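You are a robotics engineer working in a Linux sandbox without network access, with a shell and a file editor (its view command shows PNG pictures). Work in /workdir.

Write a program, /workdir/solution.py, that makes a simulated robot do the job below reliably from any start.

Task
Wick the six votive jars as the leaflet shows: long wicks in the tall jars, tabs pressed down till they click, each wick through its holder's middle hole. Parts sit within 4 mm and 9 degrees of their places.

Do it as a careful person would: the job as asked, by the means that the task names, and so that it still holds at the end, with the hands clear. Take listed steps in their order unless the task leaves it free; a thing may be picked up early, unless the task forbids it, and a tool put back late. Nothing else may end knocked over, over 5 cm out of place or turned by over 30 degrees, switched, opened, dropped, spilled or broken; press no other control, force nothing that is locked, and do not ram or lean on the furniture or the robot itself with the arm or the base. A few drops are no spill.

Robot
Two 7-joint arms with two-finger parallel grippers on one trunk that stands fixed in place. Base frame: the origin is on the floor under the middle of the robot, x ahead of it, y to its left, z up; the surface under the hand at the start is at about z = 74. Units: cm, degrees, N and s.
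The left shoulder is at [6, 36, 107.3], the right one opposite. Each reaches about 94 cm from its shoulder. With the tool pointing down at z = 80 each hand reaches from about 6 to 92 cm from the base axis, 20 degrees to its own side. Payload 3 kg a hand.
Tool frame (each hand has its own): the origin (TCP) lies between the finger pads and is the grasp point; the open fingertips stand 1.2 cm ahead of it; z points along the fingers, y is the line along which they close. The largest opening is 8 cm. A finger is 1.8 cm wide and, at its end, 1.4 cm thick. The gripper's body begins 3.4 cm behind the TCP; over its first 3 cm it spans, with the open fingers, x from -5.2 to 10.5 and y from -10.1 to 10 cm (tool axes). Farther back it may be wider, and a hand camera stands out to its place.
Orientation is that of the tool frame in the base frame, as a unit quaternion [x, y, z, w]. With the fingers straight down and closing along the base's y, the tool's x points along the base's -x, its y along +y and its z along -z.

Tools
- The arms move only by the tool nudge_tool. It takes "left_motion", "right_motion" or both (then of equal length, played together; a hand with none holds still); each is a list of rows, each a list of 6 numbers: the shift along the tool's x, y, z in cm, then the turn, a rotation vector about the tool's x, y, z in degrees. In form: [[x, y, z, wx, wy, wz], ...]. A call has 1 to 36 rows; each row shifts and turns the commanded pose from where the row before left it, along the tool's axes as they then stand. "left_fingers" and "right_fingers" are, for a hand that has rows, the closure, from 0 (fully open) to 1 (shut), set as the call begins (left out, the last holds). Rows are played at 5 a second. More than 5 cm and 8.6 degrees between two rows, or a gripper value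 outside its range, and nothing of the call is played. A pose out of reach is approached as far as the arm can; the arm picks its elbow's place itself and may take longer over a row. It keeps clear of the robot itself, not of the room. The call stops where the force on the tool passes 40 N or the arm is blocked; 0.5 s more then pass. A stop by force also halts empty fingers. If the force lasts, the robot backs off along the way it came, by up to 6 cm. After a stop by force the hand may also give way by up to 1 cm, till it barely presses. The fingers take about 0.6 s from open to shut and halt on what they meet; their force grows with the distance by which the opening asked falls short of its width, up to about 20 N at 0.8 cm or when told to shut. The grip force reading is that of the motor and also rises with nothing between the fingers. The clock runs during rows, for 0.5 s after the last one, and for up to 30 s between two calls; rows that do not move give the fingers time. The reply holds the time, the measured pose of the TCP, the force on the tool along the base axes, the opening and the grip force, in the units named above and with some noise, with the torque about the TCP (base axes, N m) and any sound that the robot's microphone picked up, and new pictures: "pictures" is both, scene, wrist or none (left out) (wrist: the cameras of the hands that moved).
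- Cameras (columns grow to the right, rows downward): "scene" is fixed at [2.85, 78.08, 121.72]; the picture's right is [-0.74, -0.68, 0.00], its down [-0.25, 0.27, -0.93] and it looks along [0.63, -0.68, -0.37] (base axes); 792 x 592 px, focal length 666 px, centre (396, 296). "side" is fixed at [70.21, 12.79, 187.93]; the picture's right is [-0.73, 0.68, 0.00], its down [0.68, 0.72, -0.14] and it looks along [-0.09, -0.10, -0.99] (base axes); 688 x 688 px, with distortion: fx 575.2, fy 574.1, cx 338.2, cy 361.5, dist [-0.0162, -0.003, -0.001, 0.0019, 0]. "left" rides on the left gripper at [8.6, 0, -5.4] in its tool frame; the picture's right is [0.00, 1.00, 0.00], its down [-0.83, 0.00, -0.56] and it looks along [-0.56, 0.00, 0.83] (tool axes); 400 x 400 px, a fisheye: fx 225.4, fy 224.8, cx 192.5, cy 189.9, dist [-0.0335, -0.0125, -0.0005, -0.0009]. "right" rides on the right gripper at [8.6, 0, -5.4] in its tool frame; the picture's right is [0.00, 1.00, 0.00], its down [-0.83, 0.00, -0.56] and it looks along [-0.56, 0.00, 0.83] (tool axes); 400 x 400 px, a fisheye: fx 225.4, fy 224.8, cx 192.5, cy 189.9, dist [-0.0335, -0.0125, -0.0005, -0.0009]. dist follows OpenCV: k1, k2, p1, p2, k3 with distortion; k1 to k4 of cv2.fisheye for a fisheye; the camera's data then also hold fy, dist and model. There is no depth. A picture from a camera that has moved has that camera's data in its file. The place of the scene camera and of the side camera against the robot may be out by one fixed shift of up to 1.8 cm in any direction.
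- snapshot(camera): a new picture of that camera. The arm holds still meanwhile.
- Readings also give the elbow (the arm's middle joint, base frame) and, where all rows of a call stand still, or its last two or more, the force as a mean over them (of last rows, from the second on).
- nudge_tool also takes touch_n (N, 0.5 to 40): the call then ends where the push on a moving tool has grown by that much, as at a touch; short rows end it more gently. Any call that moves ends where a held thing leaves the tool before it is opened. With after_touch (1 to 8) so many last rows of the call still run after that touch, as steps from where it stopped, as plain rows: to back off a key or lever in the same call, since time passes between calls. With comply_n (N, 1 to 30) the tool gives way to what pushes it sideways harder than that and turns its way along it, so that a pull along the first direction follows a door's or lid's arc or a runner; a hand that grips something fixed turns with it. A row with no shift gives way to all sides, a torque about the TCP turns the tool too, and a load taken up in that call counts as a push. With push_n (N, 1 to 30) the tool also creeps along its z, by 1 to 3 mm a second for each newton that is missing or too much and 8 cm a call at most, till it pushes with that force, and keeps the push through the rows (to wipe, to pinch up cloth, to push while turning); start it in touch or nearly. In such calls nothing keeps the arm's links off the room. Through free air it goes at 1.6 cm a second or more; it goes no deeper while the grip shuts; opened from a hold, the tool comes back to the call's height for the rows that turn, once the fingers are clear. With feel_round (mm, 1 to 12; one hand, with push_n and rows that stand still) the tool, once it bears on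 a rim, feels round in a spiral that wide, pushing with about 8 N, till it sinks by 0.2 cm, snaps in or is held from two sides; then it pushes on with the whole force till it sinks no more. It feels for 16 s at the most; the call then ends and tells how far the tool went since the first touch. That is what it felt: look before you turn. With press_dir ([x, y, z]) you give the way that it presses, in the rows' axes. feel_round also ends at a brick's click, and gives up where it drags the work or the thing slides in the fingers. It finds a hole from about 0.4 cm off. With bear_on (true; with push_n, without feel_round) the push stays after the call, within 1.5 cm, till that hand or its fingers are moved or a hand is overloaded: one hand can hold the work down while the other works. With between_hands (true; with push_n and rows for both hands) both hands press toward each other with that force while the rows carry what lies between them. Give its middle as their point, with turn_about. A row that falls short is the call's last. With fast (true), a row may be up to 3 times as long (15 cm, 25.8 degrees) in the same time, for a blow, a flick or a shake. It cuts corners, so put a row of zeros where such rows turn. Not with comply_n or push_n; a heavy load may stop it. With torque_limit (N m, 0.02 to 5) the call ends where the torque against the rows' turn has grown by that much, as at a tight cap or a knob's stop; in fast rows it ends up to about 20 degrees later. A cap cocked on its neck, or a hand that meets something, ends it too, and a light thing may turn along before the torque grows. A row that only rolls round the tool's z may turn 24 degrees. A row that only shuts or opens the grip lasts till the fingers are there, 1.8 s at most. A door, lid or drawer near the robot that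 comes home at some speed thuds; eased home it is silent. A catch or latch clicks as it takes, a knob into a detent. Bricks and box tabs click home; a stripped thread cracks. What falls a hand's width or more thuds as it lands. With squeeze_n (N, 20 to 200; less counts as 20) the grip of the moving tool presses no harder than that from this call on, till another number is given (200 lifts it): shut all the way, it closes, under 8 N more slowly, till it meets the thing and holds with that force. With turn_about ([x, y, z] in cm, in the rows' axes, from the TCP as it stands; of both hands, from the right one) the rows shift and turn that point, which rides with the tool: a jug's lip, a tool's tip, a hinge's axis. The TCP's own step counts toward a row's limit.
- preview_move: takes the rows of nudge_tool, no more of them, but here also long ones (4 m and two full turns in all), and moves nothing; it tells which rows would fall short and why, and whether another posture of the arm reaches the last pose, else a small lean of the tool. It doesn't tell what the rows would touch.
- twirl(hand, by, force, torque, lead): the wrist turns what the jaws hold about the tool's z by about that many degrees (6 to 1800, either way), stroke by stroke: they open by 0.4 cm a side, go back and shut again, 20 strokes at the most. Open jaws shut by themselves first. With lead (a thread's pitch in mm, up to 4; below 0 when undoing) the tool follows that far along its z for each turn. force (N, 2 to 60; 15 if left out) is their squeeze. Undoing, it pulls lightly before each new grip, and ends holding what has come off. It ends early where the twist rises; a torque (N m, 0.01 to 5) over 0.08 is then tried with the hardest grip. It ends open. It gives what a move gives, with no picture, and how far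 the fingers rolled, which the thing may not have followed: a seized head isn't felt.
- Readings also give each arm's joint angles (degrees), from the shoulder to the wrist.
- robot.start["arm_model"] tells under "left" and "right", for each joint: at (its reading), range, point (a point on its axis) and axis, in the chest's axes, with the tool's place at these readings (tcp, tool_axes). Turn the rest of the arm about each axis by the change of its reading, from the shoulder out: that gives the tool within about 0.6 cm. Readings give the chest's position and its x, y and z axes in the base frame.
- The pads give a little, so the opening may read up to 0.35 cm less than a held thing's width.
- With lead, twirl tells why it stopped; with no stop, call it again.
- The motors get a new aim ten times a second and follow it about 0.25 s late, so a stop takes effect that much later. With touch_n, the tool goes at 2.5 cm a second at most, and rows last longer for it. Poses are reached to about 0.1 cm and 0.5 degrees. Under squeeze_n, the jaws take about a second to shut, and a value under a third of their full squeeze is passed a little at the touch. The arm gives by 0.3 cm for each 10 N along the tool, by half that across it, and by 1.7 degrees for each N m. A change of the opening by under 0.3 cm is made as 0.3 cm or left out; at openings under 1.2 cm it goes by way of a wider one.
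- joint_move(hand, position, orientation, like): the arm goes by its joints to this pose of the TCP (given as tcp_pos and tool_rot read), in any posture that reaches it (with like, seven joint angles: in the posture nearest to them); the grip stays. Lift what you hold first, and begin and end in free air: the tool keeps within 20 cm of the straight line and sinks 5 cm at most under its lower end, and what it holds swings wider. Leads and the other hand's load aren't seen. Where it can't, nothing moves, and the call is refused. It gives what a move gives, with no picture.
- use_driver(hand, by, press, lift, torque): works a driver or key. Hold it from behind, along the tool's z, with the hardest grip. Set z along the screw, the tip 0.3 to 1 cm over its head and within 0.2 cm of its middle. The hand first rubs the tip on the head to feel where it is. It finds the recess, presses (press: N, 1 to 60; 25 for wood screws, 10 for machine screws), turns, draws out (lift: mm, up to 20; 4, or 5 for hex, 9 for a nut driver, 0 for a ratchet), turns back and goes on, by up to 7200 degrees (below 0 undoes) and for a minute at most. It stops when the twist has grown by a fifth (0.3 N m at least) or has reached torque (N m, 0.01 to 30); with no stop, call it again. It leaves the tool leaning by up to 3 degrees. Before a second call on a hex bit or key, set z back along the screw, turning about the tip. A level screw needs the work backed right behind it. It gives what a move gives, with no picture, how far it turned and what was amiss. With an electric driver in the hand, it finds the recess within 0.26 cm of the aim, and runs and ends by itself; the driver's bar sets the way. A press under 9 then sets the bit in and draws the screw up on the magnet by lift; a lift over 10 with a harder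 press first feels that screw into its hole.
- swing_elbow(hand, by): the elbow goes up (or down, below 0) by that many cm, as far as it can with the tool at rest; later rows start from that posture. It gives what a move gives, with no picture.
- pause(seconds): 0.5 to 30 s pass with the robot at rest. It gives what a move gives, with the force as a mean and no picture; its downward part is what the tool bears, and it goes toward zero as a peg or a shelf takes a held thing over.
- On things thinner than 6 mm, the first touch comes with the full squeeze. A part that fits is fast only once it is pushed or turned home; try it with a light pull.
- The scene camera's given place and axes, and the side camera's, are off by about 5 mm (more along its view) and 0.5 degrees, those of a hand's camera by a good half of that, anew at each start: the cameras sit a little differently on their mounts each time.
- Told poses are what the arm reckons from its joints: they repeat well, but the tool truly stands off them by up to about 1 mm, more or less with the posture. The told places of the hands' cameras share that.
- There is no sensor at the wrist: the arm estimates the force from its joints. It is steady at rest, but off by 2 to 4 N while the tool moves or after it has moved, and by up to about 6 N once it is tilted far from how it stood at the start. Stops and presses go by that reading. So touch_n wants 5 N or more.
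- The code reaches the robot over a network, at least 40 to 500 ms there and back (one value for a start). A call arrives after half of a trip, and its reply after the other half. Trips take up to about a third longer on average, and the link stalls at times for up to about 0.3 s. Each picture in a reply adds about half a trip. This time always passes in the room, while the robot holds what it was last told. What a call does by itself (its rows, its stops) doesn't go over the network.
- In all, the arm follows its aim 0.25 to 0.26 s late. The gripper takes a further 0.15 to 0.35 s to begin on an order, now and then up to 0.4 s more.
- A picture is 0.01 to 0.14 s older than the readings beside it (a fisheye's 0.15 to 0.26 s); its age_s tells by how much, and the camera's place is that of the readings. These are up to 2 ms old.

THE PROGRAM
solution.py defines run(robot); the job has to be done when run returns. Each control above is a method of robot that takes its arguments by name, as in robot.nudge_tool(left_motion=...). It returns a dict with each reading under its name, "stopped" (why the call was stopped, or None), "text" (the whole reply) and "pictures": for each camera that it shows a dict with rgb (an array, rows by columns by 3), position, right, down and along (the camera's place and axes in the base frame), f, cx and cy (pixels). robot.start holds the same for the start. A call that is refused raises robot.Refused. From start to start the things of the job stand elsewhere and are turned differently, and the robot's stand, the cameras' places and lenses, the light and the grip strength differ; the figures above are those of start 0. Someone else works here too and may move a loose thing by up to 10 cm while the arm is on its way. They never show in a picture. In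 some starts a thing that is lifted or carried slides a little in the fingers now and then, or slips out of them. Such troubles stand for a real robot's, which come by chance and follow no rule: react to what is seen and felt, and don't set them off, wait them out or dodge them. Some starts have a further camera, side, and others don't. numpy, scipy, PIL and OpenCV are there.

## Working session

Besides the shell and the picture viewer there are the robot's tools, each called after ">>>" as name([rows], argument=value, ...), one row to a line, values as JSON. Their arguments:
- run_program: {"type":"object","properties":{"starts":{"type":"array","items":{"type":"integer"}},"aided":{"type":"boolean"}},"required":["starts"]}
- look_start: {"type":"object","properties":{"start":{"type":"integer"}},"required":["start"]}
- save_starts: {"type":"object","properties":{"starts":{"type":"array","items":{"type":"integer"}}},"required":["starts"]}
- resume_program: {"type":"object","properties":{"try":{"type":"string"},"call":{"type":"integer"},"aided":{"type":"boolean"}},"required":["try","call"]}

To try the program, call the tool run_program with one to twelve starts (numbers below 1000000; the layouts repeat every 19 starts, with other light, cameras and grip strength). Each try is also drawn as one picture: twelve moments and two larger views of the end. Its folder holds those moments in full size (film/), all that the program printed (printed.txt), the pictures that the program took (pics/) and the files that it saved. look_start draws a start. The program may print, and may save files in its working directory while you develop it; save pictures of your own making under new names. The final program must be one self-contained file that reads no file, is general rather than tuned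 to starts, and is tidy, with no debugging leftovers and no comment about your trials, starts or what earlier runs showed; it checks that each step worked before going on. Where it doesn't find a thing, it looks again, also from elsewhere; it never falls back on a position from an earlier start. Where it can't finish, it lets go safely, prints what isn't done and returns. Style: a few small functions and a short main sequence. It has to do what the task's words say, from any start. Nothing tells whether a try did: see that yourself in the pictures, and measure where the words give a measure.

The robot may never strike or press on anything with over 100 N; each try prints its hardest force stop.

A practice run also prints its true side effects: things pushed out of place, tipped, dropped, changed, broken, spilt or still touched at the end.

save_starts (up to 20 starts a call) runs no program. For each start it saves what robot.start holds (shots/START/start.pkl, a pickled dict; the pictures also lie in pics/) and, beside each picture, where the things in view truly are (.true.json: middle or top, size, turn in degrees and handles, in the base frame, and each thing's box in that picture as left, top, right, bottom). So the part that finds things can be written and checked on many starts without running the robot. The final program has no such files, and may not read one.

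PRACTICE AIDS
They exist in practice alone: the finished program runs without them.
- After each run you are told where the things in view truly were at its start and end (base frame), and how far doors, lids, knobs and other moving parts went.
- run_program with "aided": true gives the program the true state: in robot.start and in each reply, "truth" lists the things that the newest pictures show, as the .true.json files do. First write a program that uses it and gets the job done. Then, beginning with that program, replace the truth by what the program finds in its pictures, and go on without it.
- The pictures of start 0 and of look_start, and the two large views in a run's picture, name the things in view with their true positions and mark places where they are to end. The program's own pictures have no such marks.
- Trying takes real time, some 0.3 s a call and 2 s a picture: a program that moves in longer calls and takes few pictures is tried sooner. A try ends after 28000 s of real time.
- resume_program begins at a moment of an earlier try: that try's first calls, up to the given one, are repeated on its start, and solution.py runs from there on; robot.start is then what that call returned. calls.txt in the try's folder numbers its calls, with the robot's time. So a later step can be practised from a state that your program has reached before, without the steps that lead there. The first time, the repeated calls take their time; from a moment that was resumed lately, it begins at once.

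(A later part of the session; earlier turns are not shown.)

```bash
cd /workdir && python - <<'E'
import cv2,numpy as np,glob
def sheet(starts,out):
    ims=[]
    for s in starts:
        fs=sorted(glob.glob(f'runs/030_start{s}/pics/*.png'),key=lambda f:int(f.split('/')[-1].split('_')[0]))[-2:]
        for f in fs:
            im=cv2.imread(f)[50:330,60:340]
            im=cv2.resize(im,(500,500),interpolation=cv2.INTER_CUBIC); cv2.putText(im,str(s),(5,25),0,0.8,(0,255,255),2); ims.append(im)
    ims+=[ims[0]*0]*(-len(ims)%4)
    cv2.imwrite(out,np.vstack([np.hstack(ims[i:i+4]) for i in range(0,len(ims),4)]))
sheet(range(132,138),'/tmp/a.png'); sheet(range(138,144),'/tmp/b.png')
E
cmp solution.py runs/030_start143/solution.py && cmp solution.py runs/029_start120/solution.py && echo same; sed -n 1,43p solution.py; sed -n 1285,1425p solution.py; sed -n 1552,1680p solution.py
```

```text
same
"""Wick six votive jars: jars into the board, wicks into the jars, holders over the wicks.

Units are cm and degrees in the base frame. A tool pose is [x, y, z, yaw, tilt]: the fingers close along a
level line, and a positive tilt points them toward the yaw's heading, which lowers the hand camera.
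"""
from contextlib import contextmanager, suppress
from copy import copy
from dataclasses import dataclass, field, replace
from functools import lru_cache
from itertools import groupby, islice, product

import cv2
import numpy as np
from scipy.ndimage import maximum_filter1d
from scipy.optimize import least_squares
from scipy.spatial.transform import Rotation

TABLE = 74.0
BOARD_TOP, POCKET_FLOOR, POCKET_RADIUS = TABLE + 2.2, TABLE + 1.0, 3.03
STRIP_TOP, STRIP_FLOOR, RAIL_TOP, RACK_FLOOR = TABLE + 2.0, TABLE + 1.0, TABLE + 2.0, TABLE + 0.4
JAR_RADIUS, JAR_FLOOR, HOLDER_RISE = 2.9, 0.7, 0.9
LENGTH = {"tall jar": 7.8, "short jar": 5.4, "long wick": 9.5, "short wick": 7.1, "end of wick": 3.0}
SLAB = {"board": (30.0, 20.0, BOARD_TOP), "strip": (25.0, 4.4, STRIP_TOP), "rack": (26.4, 9.6, RAIL_TOP)}
CAMERA_PLACE = np.array([8.6, 0, -5.4])
CAMERA_AXES = np.array([[0, 1, 0], [-0.827, 0, -0.562], [-0.562, 0, 0.827]])
GRIPPER_PATCH = np.s_[372:395, 140:260]
AMBER, PALE = np.float32([2.0, -3.3, 1.0]), np.float32([0.3, 0.2, 0.8])
EX, EY, UP = np.eye(3)
RANDOM = np.random.default_rng(0)


class Setback(Exception):
    """A step went wrong, and may be tried again."""


class Miss(Setback):
    """A pose wasn't reached, or was of no use."""


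class Unfinished(Exception):
    """A step can't be done."""


# ---------------------------------------------------------------- handling

def pick(grip):
    """Takes a part after a last look at it."""
    arm, scene = grip.arm, grip.arm.scene
    part = confirm([arm.look_from(raised(grip.pose, 5), grip.gap)], grip.part)
    if not part:
        scene.lose(grip.part)
        arm.miss(grip.pose, f"a {grip.part.kind} isn't where it was")
    scene.swap(grip.part, part)
    if apart(part.pos, grip.part.pos) > 1:
        raise Setback(f"a {part.kind} has moved")
    turn = heading(part.axes @ grip.part.axes[0])
    pose = arm.unwound(grip.pose + np.r_[part.point(grip.spot) - grip.part.point(grip.spot), turn, 0])
    arm.settle(raised(pose, 2.5))
    deeper = 0.3 * any(apart(part.pos, failed.part.pos) < 2 for failed in scene.fumbles)
    if arm.lower(pose[2], 7, deeper) < 0.5 + deeper:
        arm.set_gap(0)
        if 0.6 * grip.width - 0.03 < arm.gap < grip.width + 0.35:
            scene.loose.remove(part)
            load = arm.into_tool(part.swung(grip.spot, grip.skew * UP))
            arm.load = arm.as_taken = load.shifted(-load.point(grip.spot)[1] * EY)
            arm.grip = replace(grip, width=arm.gap)
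            return
        arm.set_gap(grip.gap)
    scene.lose(part)
    scene.fumbles.append(grip)
    raise Setback(f"the fingers didn't get hold of a {part.kind}")


def check_load(arm, view):
    """Measures the held part in the fingers, where it may have slid."""
    arm.load = arm.as_taken
    held, frame = arm.held(), turned(arm.aim[3])
    if held.kind == "holder":
        seen = fit([view], held, (0, 0.1, 0), frame=frame)
        sure = seen.score > 0.35 and apart(seen.pos, held.pos) < 0.25
    elif family(held.kind) == "jar":
        seen = fit([view], held, (0.3, 0.05, 0.3), (0, 3, 0), frame, arm.grip.spot)
        unmoved = fit([view], held, (0.03, 0.03, 0.03), blurs=(1, 1))
        sure = seen.score > max(unmoved.score + 0.12, CLEARLY["jar"]) and np.linalg.norm(seen.pos - held.pos) < 1
    else:
        foot = Thing("tab", held.point([0, 0, -LENGTH[held.kind]]), held.axes)
        tab = fit([view], foot, (0.1, 0.4, 0), frame=view.axes.T)
        seen = held.shifted(tab.pos - foot.pos)
        sure = tab.score > CLEARLY["tab"] and np.linalg.norm(tab.pos - foot.pos) > 0.2
    if sure:
        arm.load = arm.into_tool(seen)


def has_tipped(view, part):
    """Whether a jar that should be upright is seen to lean, as on the edge of its pocket."""
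    if family(part.kind) != "jar" or part.lean > 6:
        return False
    seen = locate([view], part)
    return seen.lean > 6 and seen.score > part.score + 0.1


def release(arm, part):
    """Lets go, rises clear and notes where the part is seen then."""
    scene, arm.load = arm.scene, None
    arm.set_gap(arm.grip.width + HANDLING[family(part.kind)].release)
    scene.loose.append(part)
    view = arm.look_from(raised(arm.aim, 5))
    seen = confirm([view], part)
    if not seen or has_tipped(view, seen):
        scene.lose(part)
        raise Setback(f"a {part.kind} isn't as it was let go")
    scene.swap(part, replace(seen, stray=True))


def set_down(arm, rest, yaw):
    """Puts the held part on a free spot of the table."""
    check_load(arm, arm.look_from(raised(pose_for(arm.load, rest, yaw), 2)))
    pose = pose_for(arm.load, rest, arm.aim[3])
    arm.settle(raised(pose, 1))
    arm.lower(pose[2], 5, 0.5 + HANDLING[family(rest.kind)].drop, 0.3)
    release(arm, rest)


def seat_jar(arm, station, yaw):
    """Lowers the held jar into its pocket, whose sloping edge guides it the last bit."""
    scene = arm.scene
    for _ in range(2):
        view = arm.look_from(raised(pose_for(arm.load, station.goal("jar", scene.fixed["board"]), yaw), 3))
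        check_load(arm, view)
        board = confirm([view], scene.fixed["board"])
        if not board:
            raise Setback("the board isn't where it was")
        scene.move_board(board)
        pose = pose_for(arm.load, station.goal("jar", board), arm.aim[3])
        arm.settle(raised(pose, 1.9))
        if arm.lower(pose[2], 6, 0.6) < 1.1:
            return release(arm, station.goal("jar", board))
    raise Setback("a jar didn't go into its pocket")


def press_wick(arm, station, yaw):
    """Presses the held wick's tab into the middle of the jar's floor until it clicks."""
    board = arm.scene.fixed["board"]
    height = LENGTH[station.kinds["jar"]] + 1
    view = arm.look_from(raised(pose_for(arm.load, station.goal("wick", board), yaw), height))
    check_load(arm, view)
    station.parts["jar"] = confirm([view], station.parts["jar"], 0.1) or station.parts["jar"]
    goal = station.goal("wick", board)
    pose, arm.heard = pose_for(arm.load, goal, arm.aim[3]), ""
    for offset in (0, 0.4, -0.4, 0.8, -0.8):
        arm.settle(moved(pose, offset * level(pose[3]) + 1.2 * UP))
        arm.lower(pose[2], 10, 1, 0.3)
        if "snap" not in arm.heard:
            arm.push_down(22)
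        if "snap" in arm.heard:
            arm.load, station.parts["wick"] = None, goal
            arm.set_gap(HANDLING["wick"].release)
            return
        arm.move(raised(arm.aim, 1))
    raise Setback("a wick's tab didn't click")


def thread_holder(arm, station, yaw):
    """Sights the wick and the jar from two sides, and lowers the held holder over the wick onto the rim."""
    board = arm.scene.fixed["board"]
    above = raised(pose_for(arm.load, station.goal("holder", board), yaw), 4.4)
    sides = arm.unwound([moved(above, side * level(yaw + 90)) for side in (3.5, -3.5, 7, -7, 0)])
    sides = sides[arm.stretch(sides) < max(REACH, arm.stretch(sides)[-1] + 0.1)]
    views = list(islice(arm.looks_from(sides), 2)) or [arm.look_from(above)]
    check_load(arm, views[-1])
    station.parts = {step: confirm(views, part, 0.1, 0.25) or part for step, part in station.parts.items()}
    goal = station.goal("holder", board)
    pose = pose_for(arm.load, goal, arm.aim[3])
    for offset in (0, 0.25, -0.25):
        arm.settle(moved(pose, offset * level(yaw) + 3 * UP))
        if arm.lower(pose[2], 5, step=0.4) < 0.5:
            return release(arm, goal)
        arm.move(raised(arm.aim, 1))
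    raise Setback("a holder didn't go over its wick")


FITTING = {"jar": seat_jar, "wick": press_wick, "holder": thread_holder}


# ---------------------------------------------------------------- the job

def in_place(part, goal):
    turn = 0 if is_round(part) else abs(wrap(part.yaw - goal.yaw, 180))
    return part.kind == goal.kind and np.linalg.norm(part.pos - goal.pos) < 0.6 and max(part.lean, turn) < 6


def note_progress(scene, station, step):
    """Counts a loose jar or holder that is seen in its place as fitted; a wick counts only by its click."""
    goal = station.goal(step, scene.fixed["board"])
    for part in scene.loose:
        if step != "wick" and in_place(part, goal):
            scene.loose.remove(part)
            station.parts[step] = part
            break
    return step in station.parts


def recover(arms, scene):
    """After a setback: frees the hands, and finds again what is lost."""
    for arm in arms:
        if arm.load:
            put_aside(arm)
            measure_board(arms[0])
    while scene.missing:
        search_table(arms, scene, scene.missing.pop())
    for arm in arms:
        arm.untangle()


def advance(arms, scene, station, step):
    """Brings a part to a station, or nearer to it; tells whether there is more to be done for that."""
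    recover(arms, scene)
    if note_progress(scene, station, step):
        return False
    goal = station.goal(step, scene.fixed["board"])
    if not any(part.kind == goal.kind for part in scene.loose):
        return search_table(arms, scene, goal)
    move = next_move(arms, scene, goal)
    if not move:
        return step == "holder" and drag_clear(arms, scene)
    grip, pose, rest = move
    pick(grip)
    if rest is goal:
        FITTING[step](grip.arm, station, pose[3])
    else:
        set_down(grip.arm, rest, pose[3])
    return True


def supply(arms, scene, station, step):
    """Fits one part, whatever setbacks there are on the way."""
    for _ in range(12):
        try:
            if not advance(arms, scene, station, step):
                return
        except (Setback, arms[0].robot.Refused) as setback:
            print(f"Trying again: {setback}.")
            scene.setbacks += 1
            if scene.setbacks > MOST_SETBACKS:
                raise Unfinished("too much has gone wrong") from None


def still_there(views, part):
    seen = confirm(views, part, 0.1)
    return seen and in_place(seen, part)


def inspect(arms, scene):
    """Looks the board over, and takes back each holder that isn't seen in its place; tells whether all are."""
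    views = measure_board(arms[0])
    for station in scene.stations:
        holder = station.parts.get("holder")
        if holder and not still_there(views, holder):
            closer = nearest_arm(arms, holder.pos).look_at(holder.pos, (-45, 45), -10, 20)
            if closer and not still_there(closer, holder):
                scene.missing.append(station.parts.pop("holder"))
    return not scene.missing


def in_order(scene, step):
    """The stations, tall ones first as on the leaflet, and in each row those farthest from the parts."""
    source = np.mean([part.pos for part in scene.loose if family(part.kind) == step] or [np.zeros(3)], axis=0)
    return sorted(scene.stations, key=lambda station: (-LENGTH[station.kinds["jar"]],
                                                       -apart(scene.fixed["board"].point(station.pocket), source)))


def fit_all(arms, scene, step):
    """Does one of the leaflet's steps at each station that is ready for it, with a second round for those left."""
    for station in 2 * in_order(scene, step):
        if len(station.parts) == list(FITTING).index(step):
            supply(arms, scene, station, step)


def assemble(arms, scene):
    for step in FITTING:
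        fit_all(arms, scene, step)
    if not inspect(arms, scene):
        fit_all(arms, scene, "holder")
        inspect(arms, scene)


def withdraw(arms):
    """Sets down what is still held, and takes the hands away."""
    for arm in sorted(arms, key=lambda arm: arm.parked):
        with suppress(Setback, Unfinished, arm.robot.Refused):
            if arm.load:
                put_aside(arm)
        with suppress(Setback, arm.robot.Refused):
            arm.park()


def report(scene):
    undone = [kind for station in scene.stations for step, kind in station.kinds.items() if step not in station.parts]
    print("All six jars are wicked." if scene.stations and not undone else f"Not fitted: {undone or 'any part'}")


def run(robot):
    scene = Scene()
    arms = left, right = Arm(robot, "left", scene), Arm(robot, "right", scene)
    left.other, right.other = right, left
    try:
        survey(arms, scene)
        take_stock(arms, scene)
        assemble(arms, scene)
    except (Setback, Unfinished, robot.Refused) as trouble:
        print("Stopped:", trouble)
    withdraw(arms)
    report(scene)
```

View /tmp/a.png

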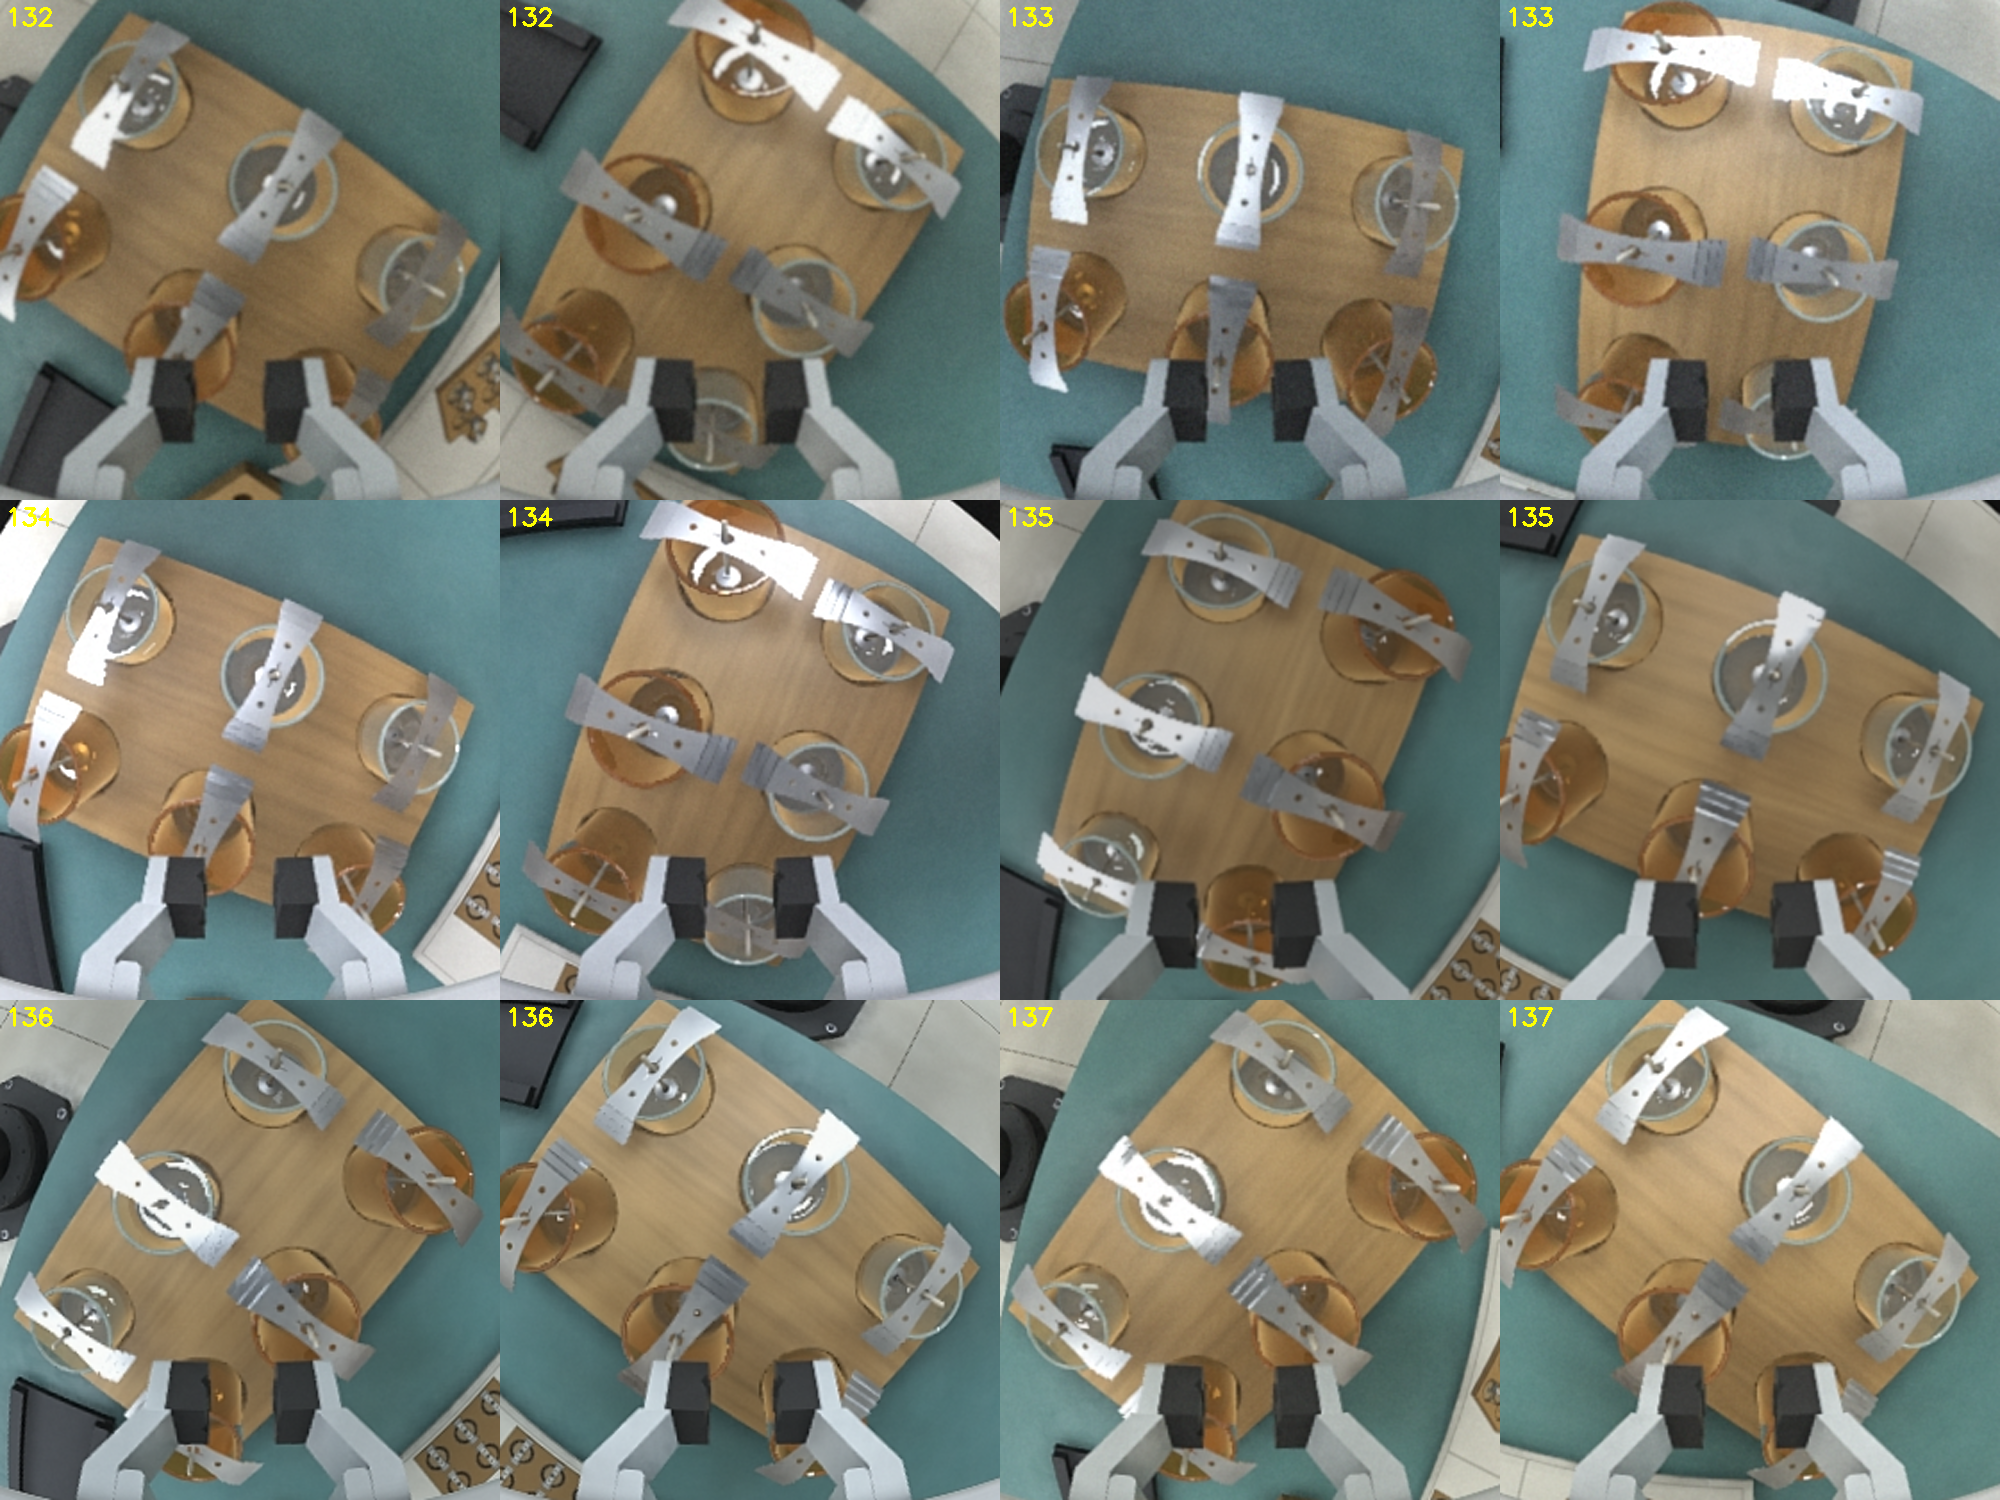

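View /tmp/b.png

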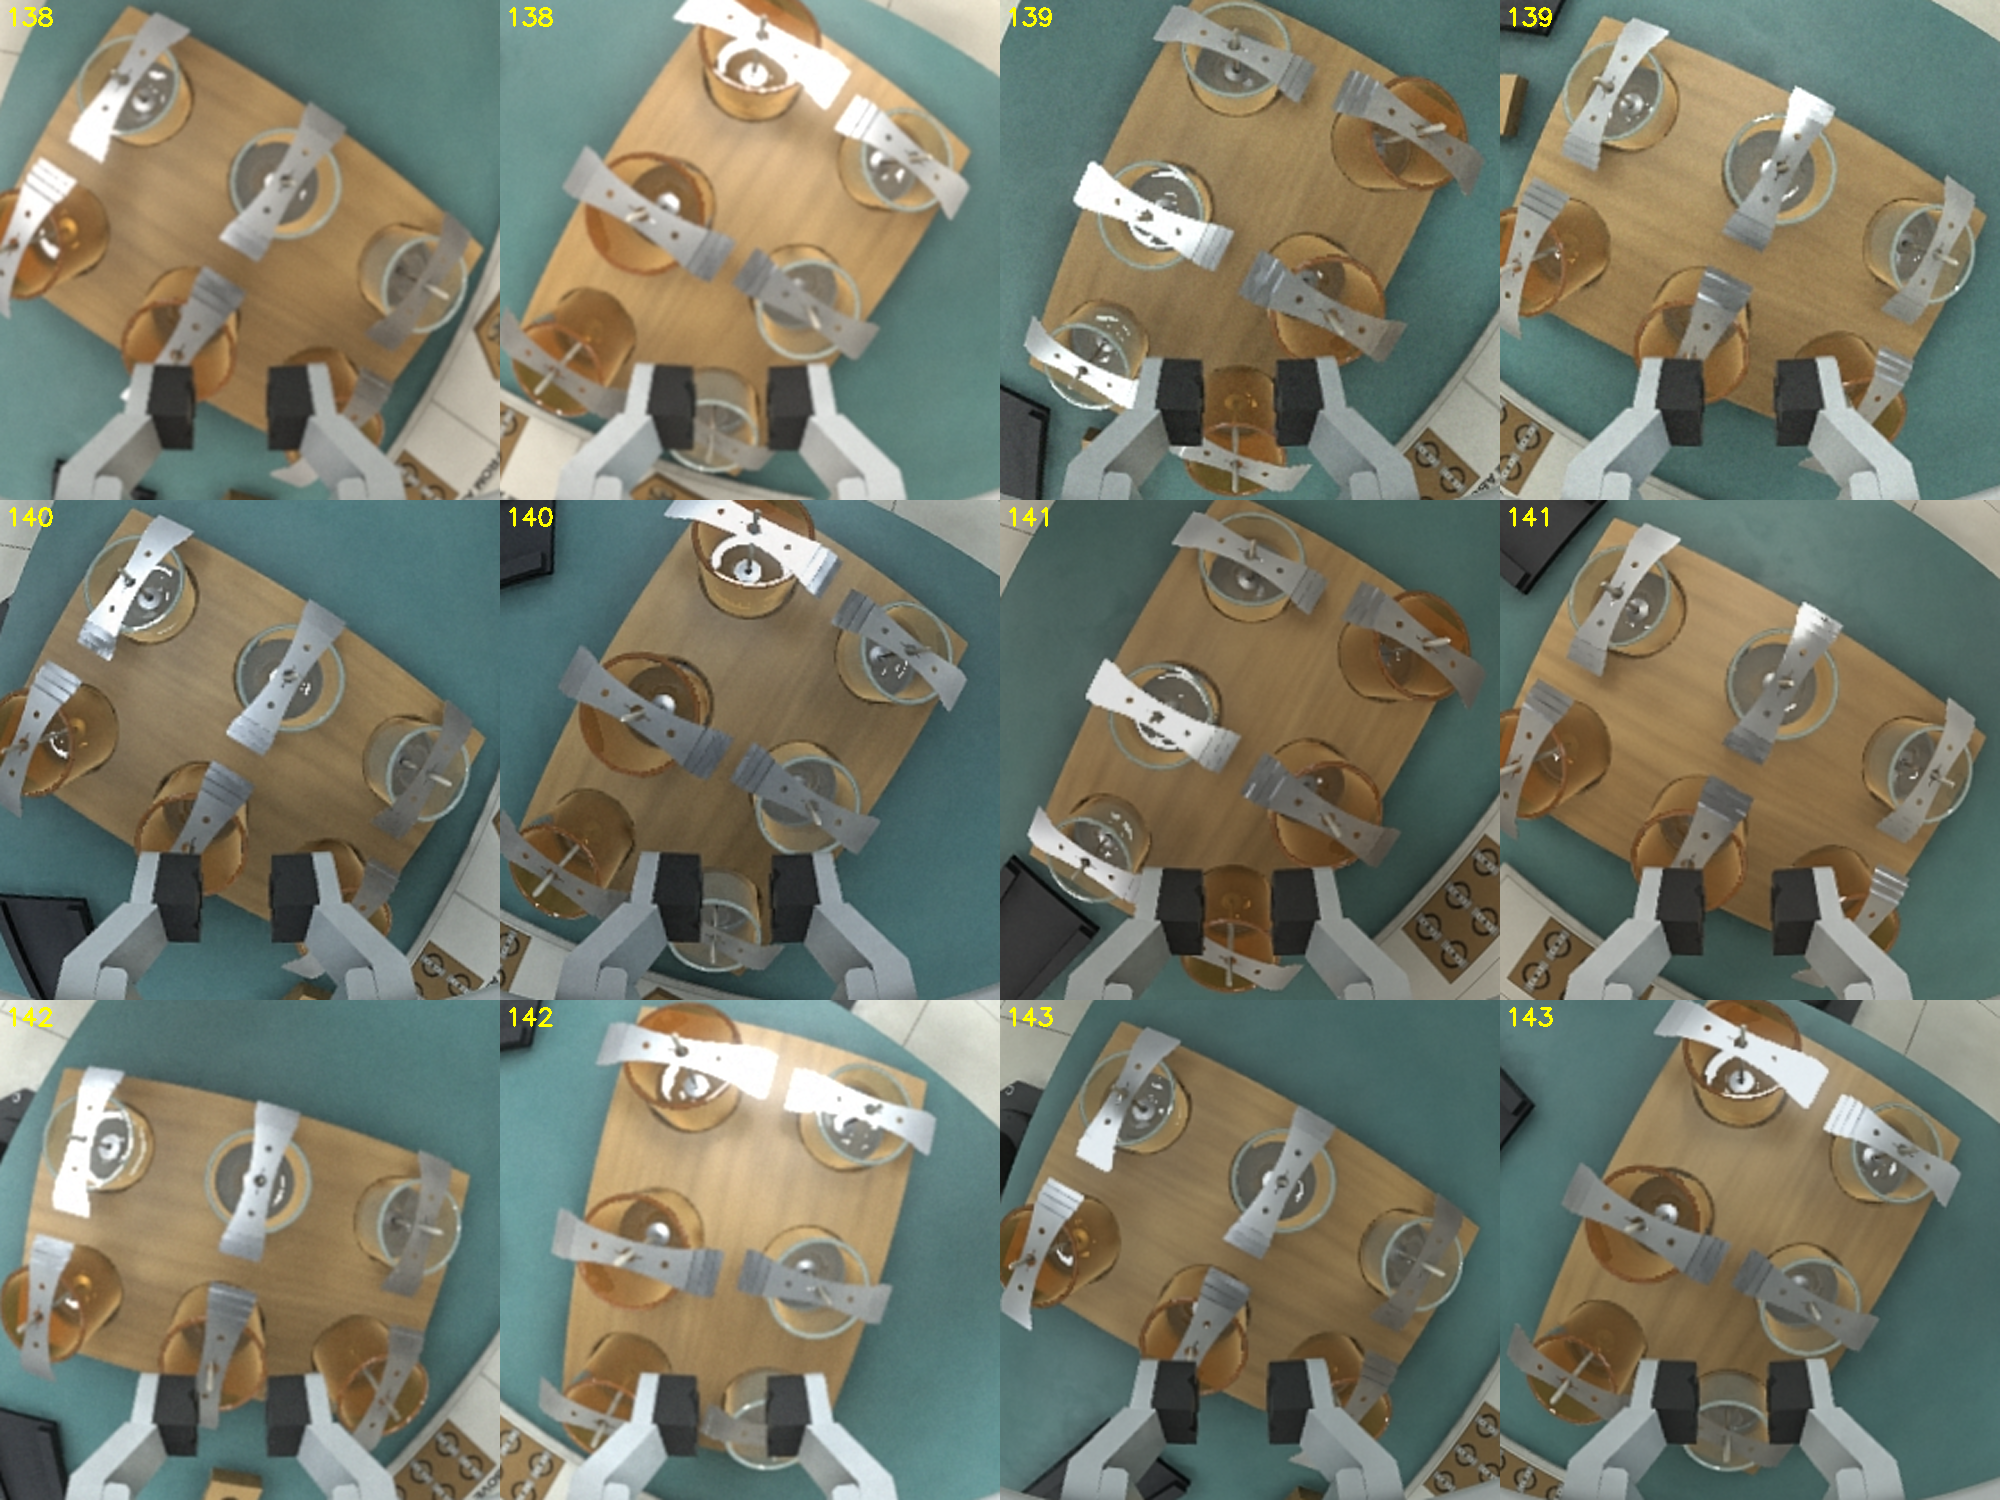

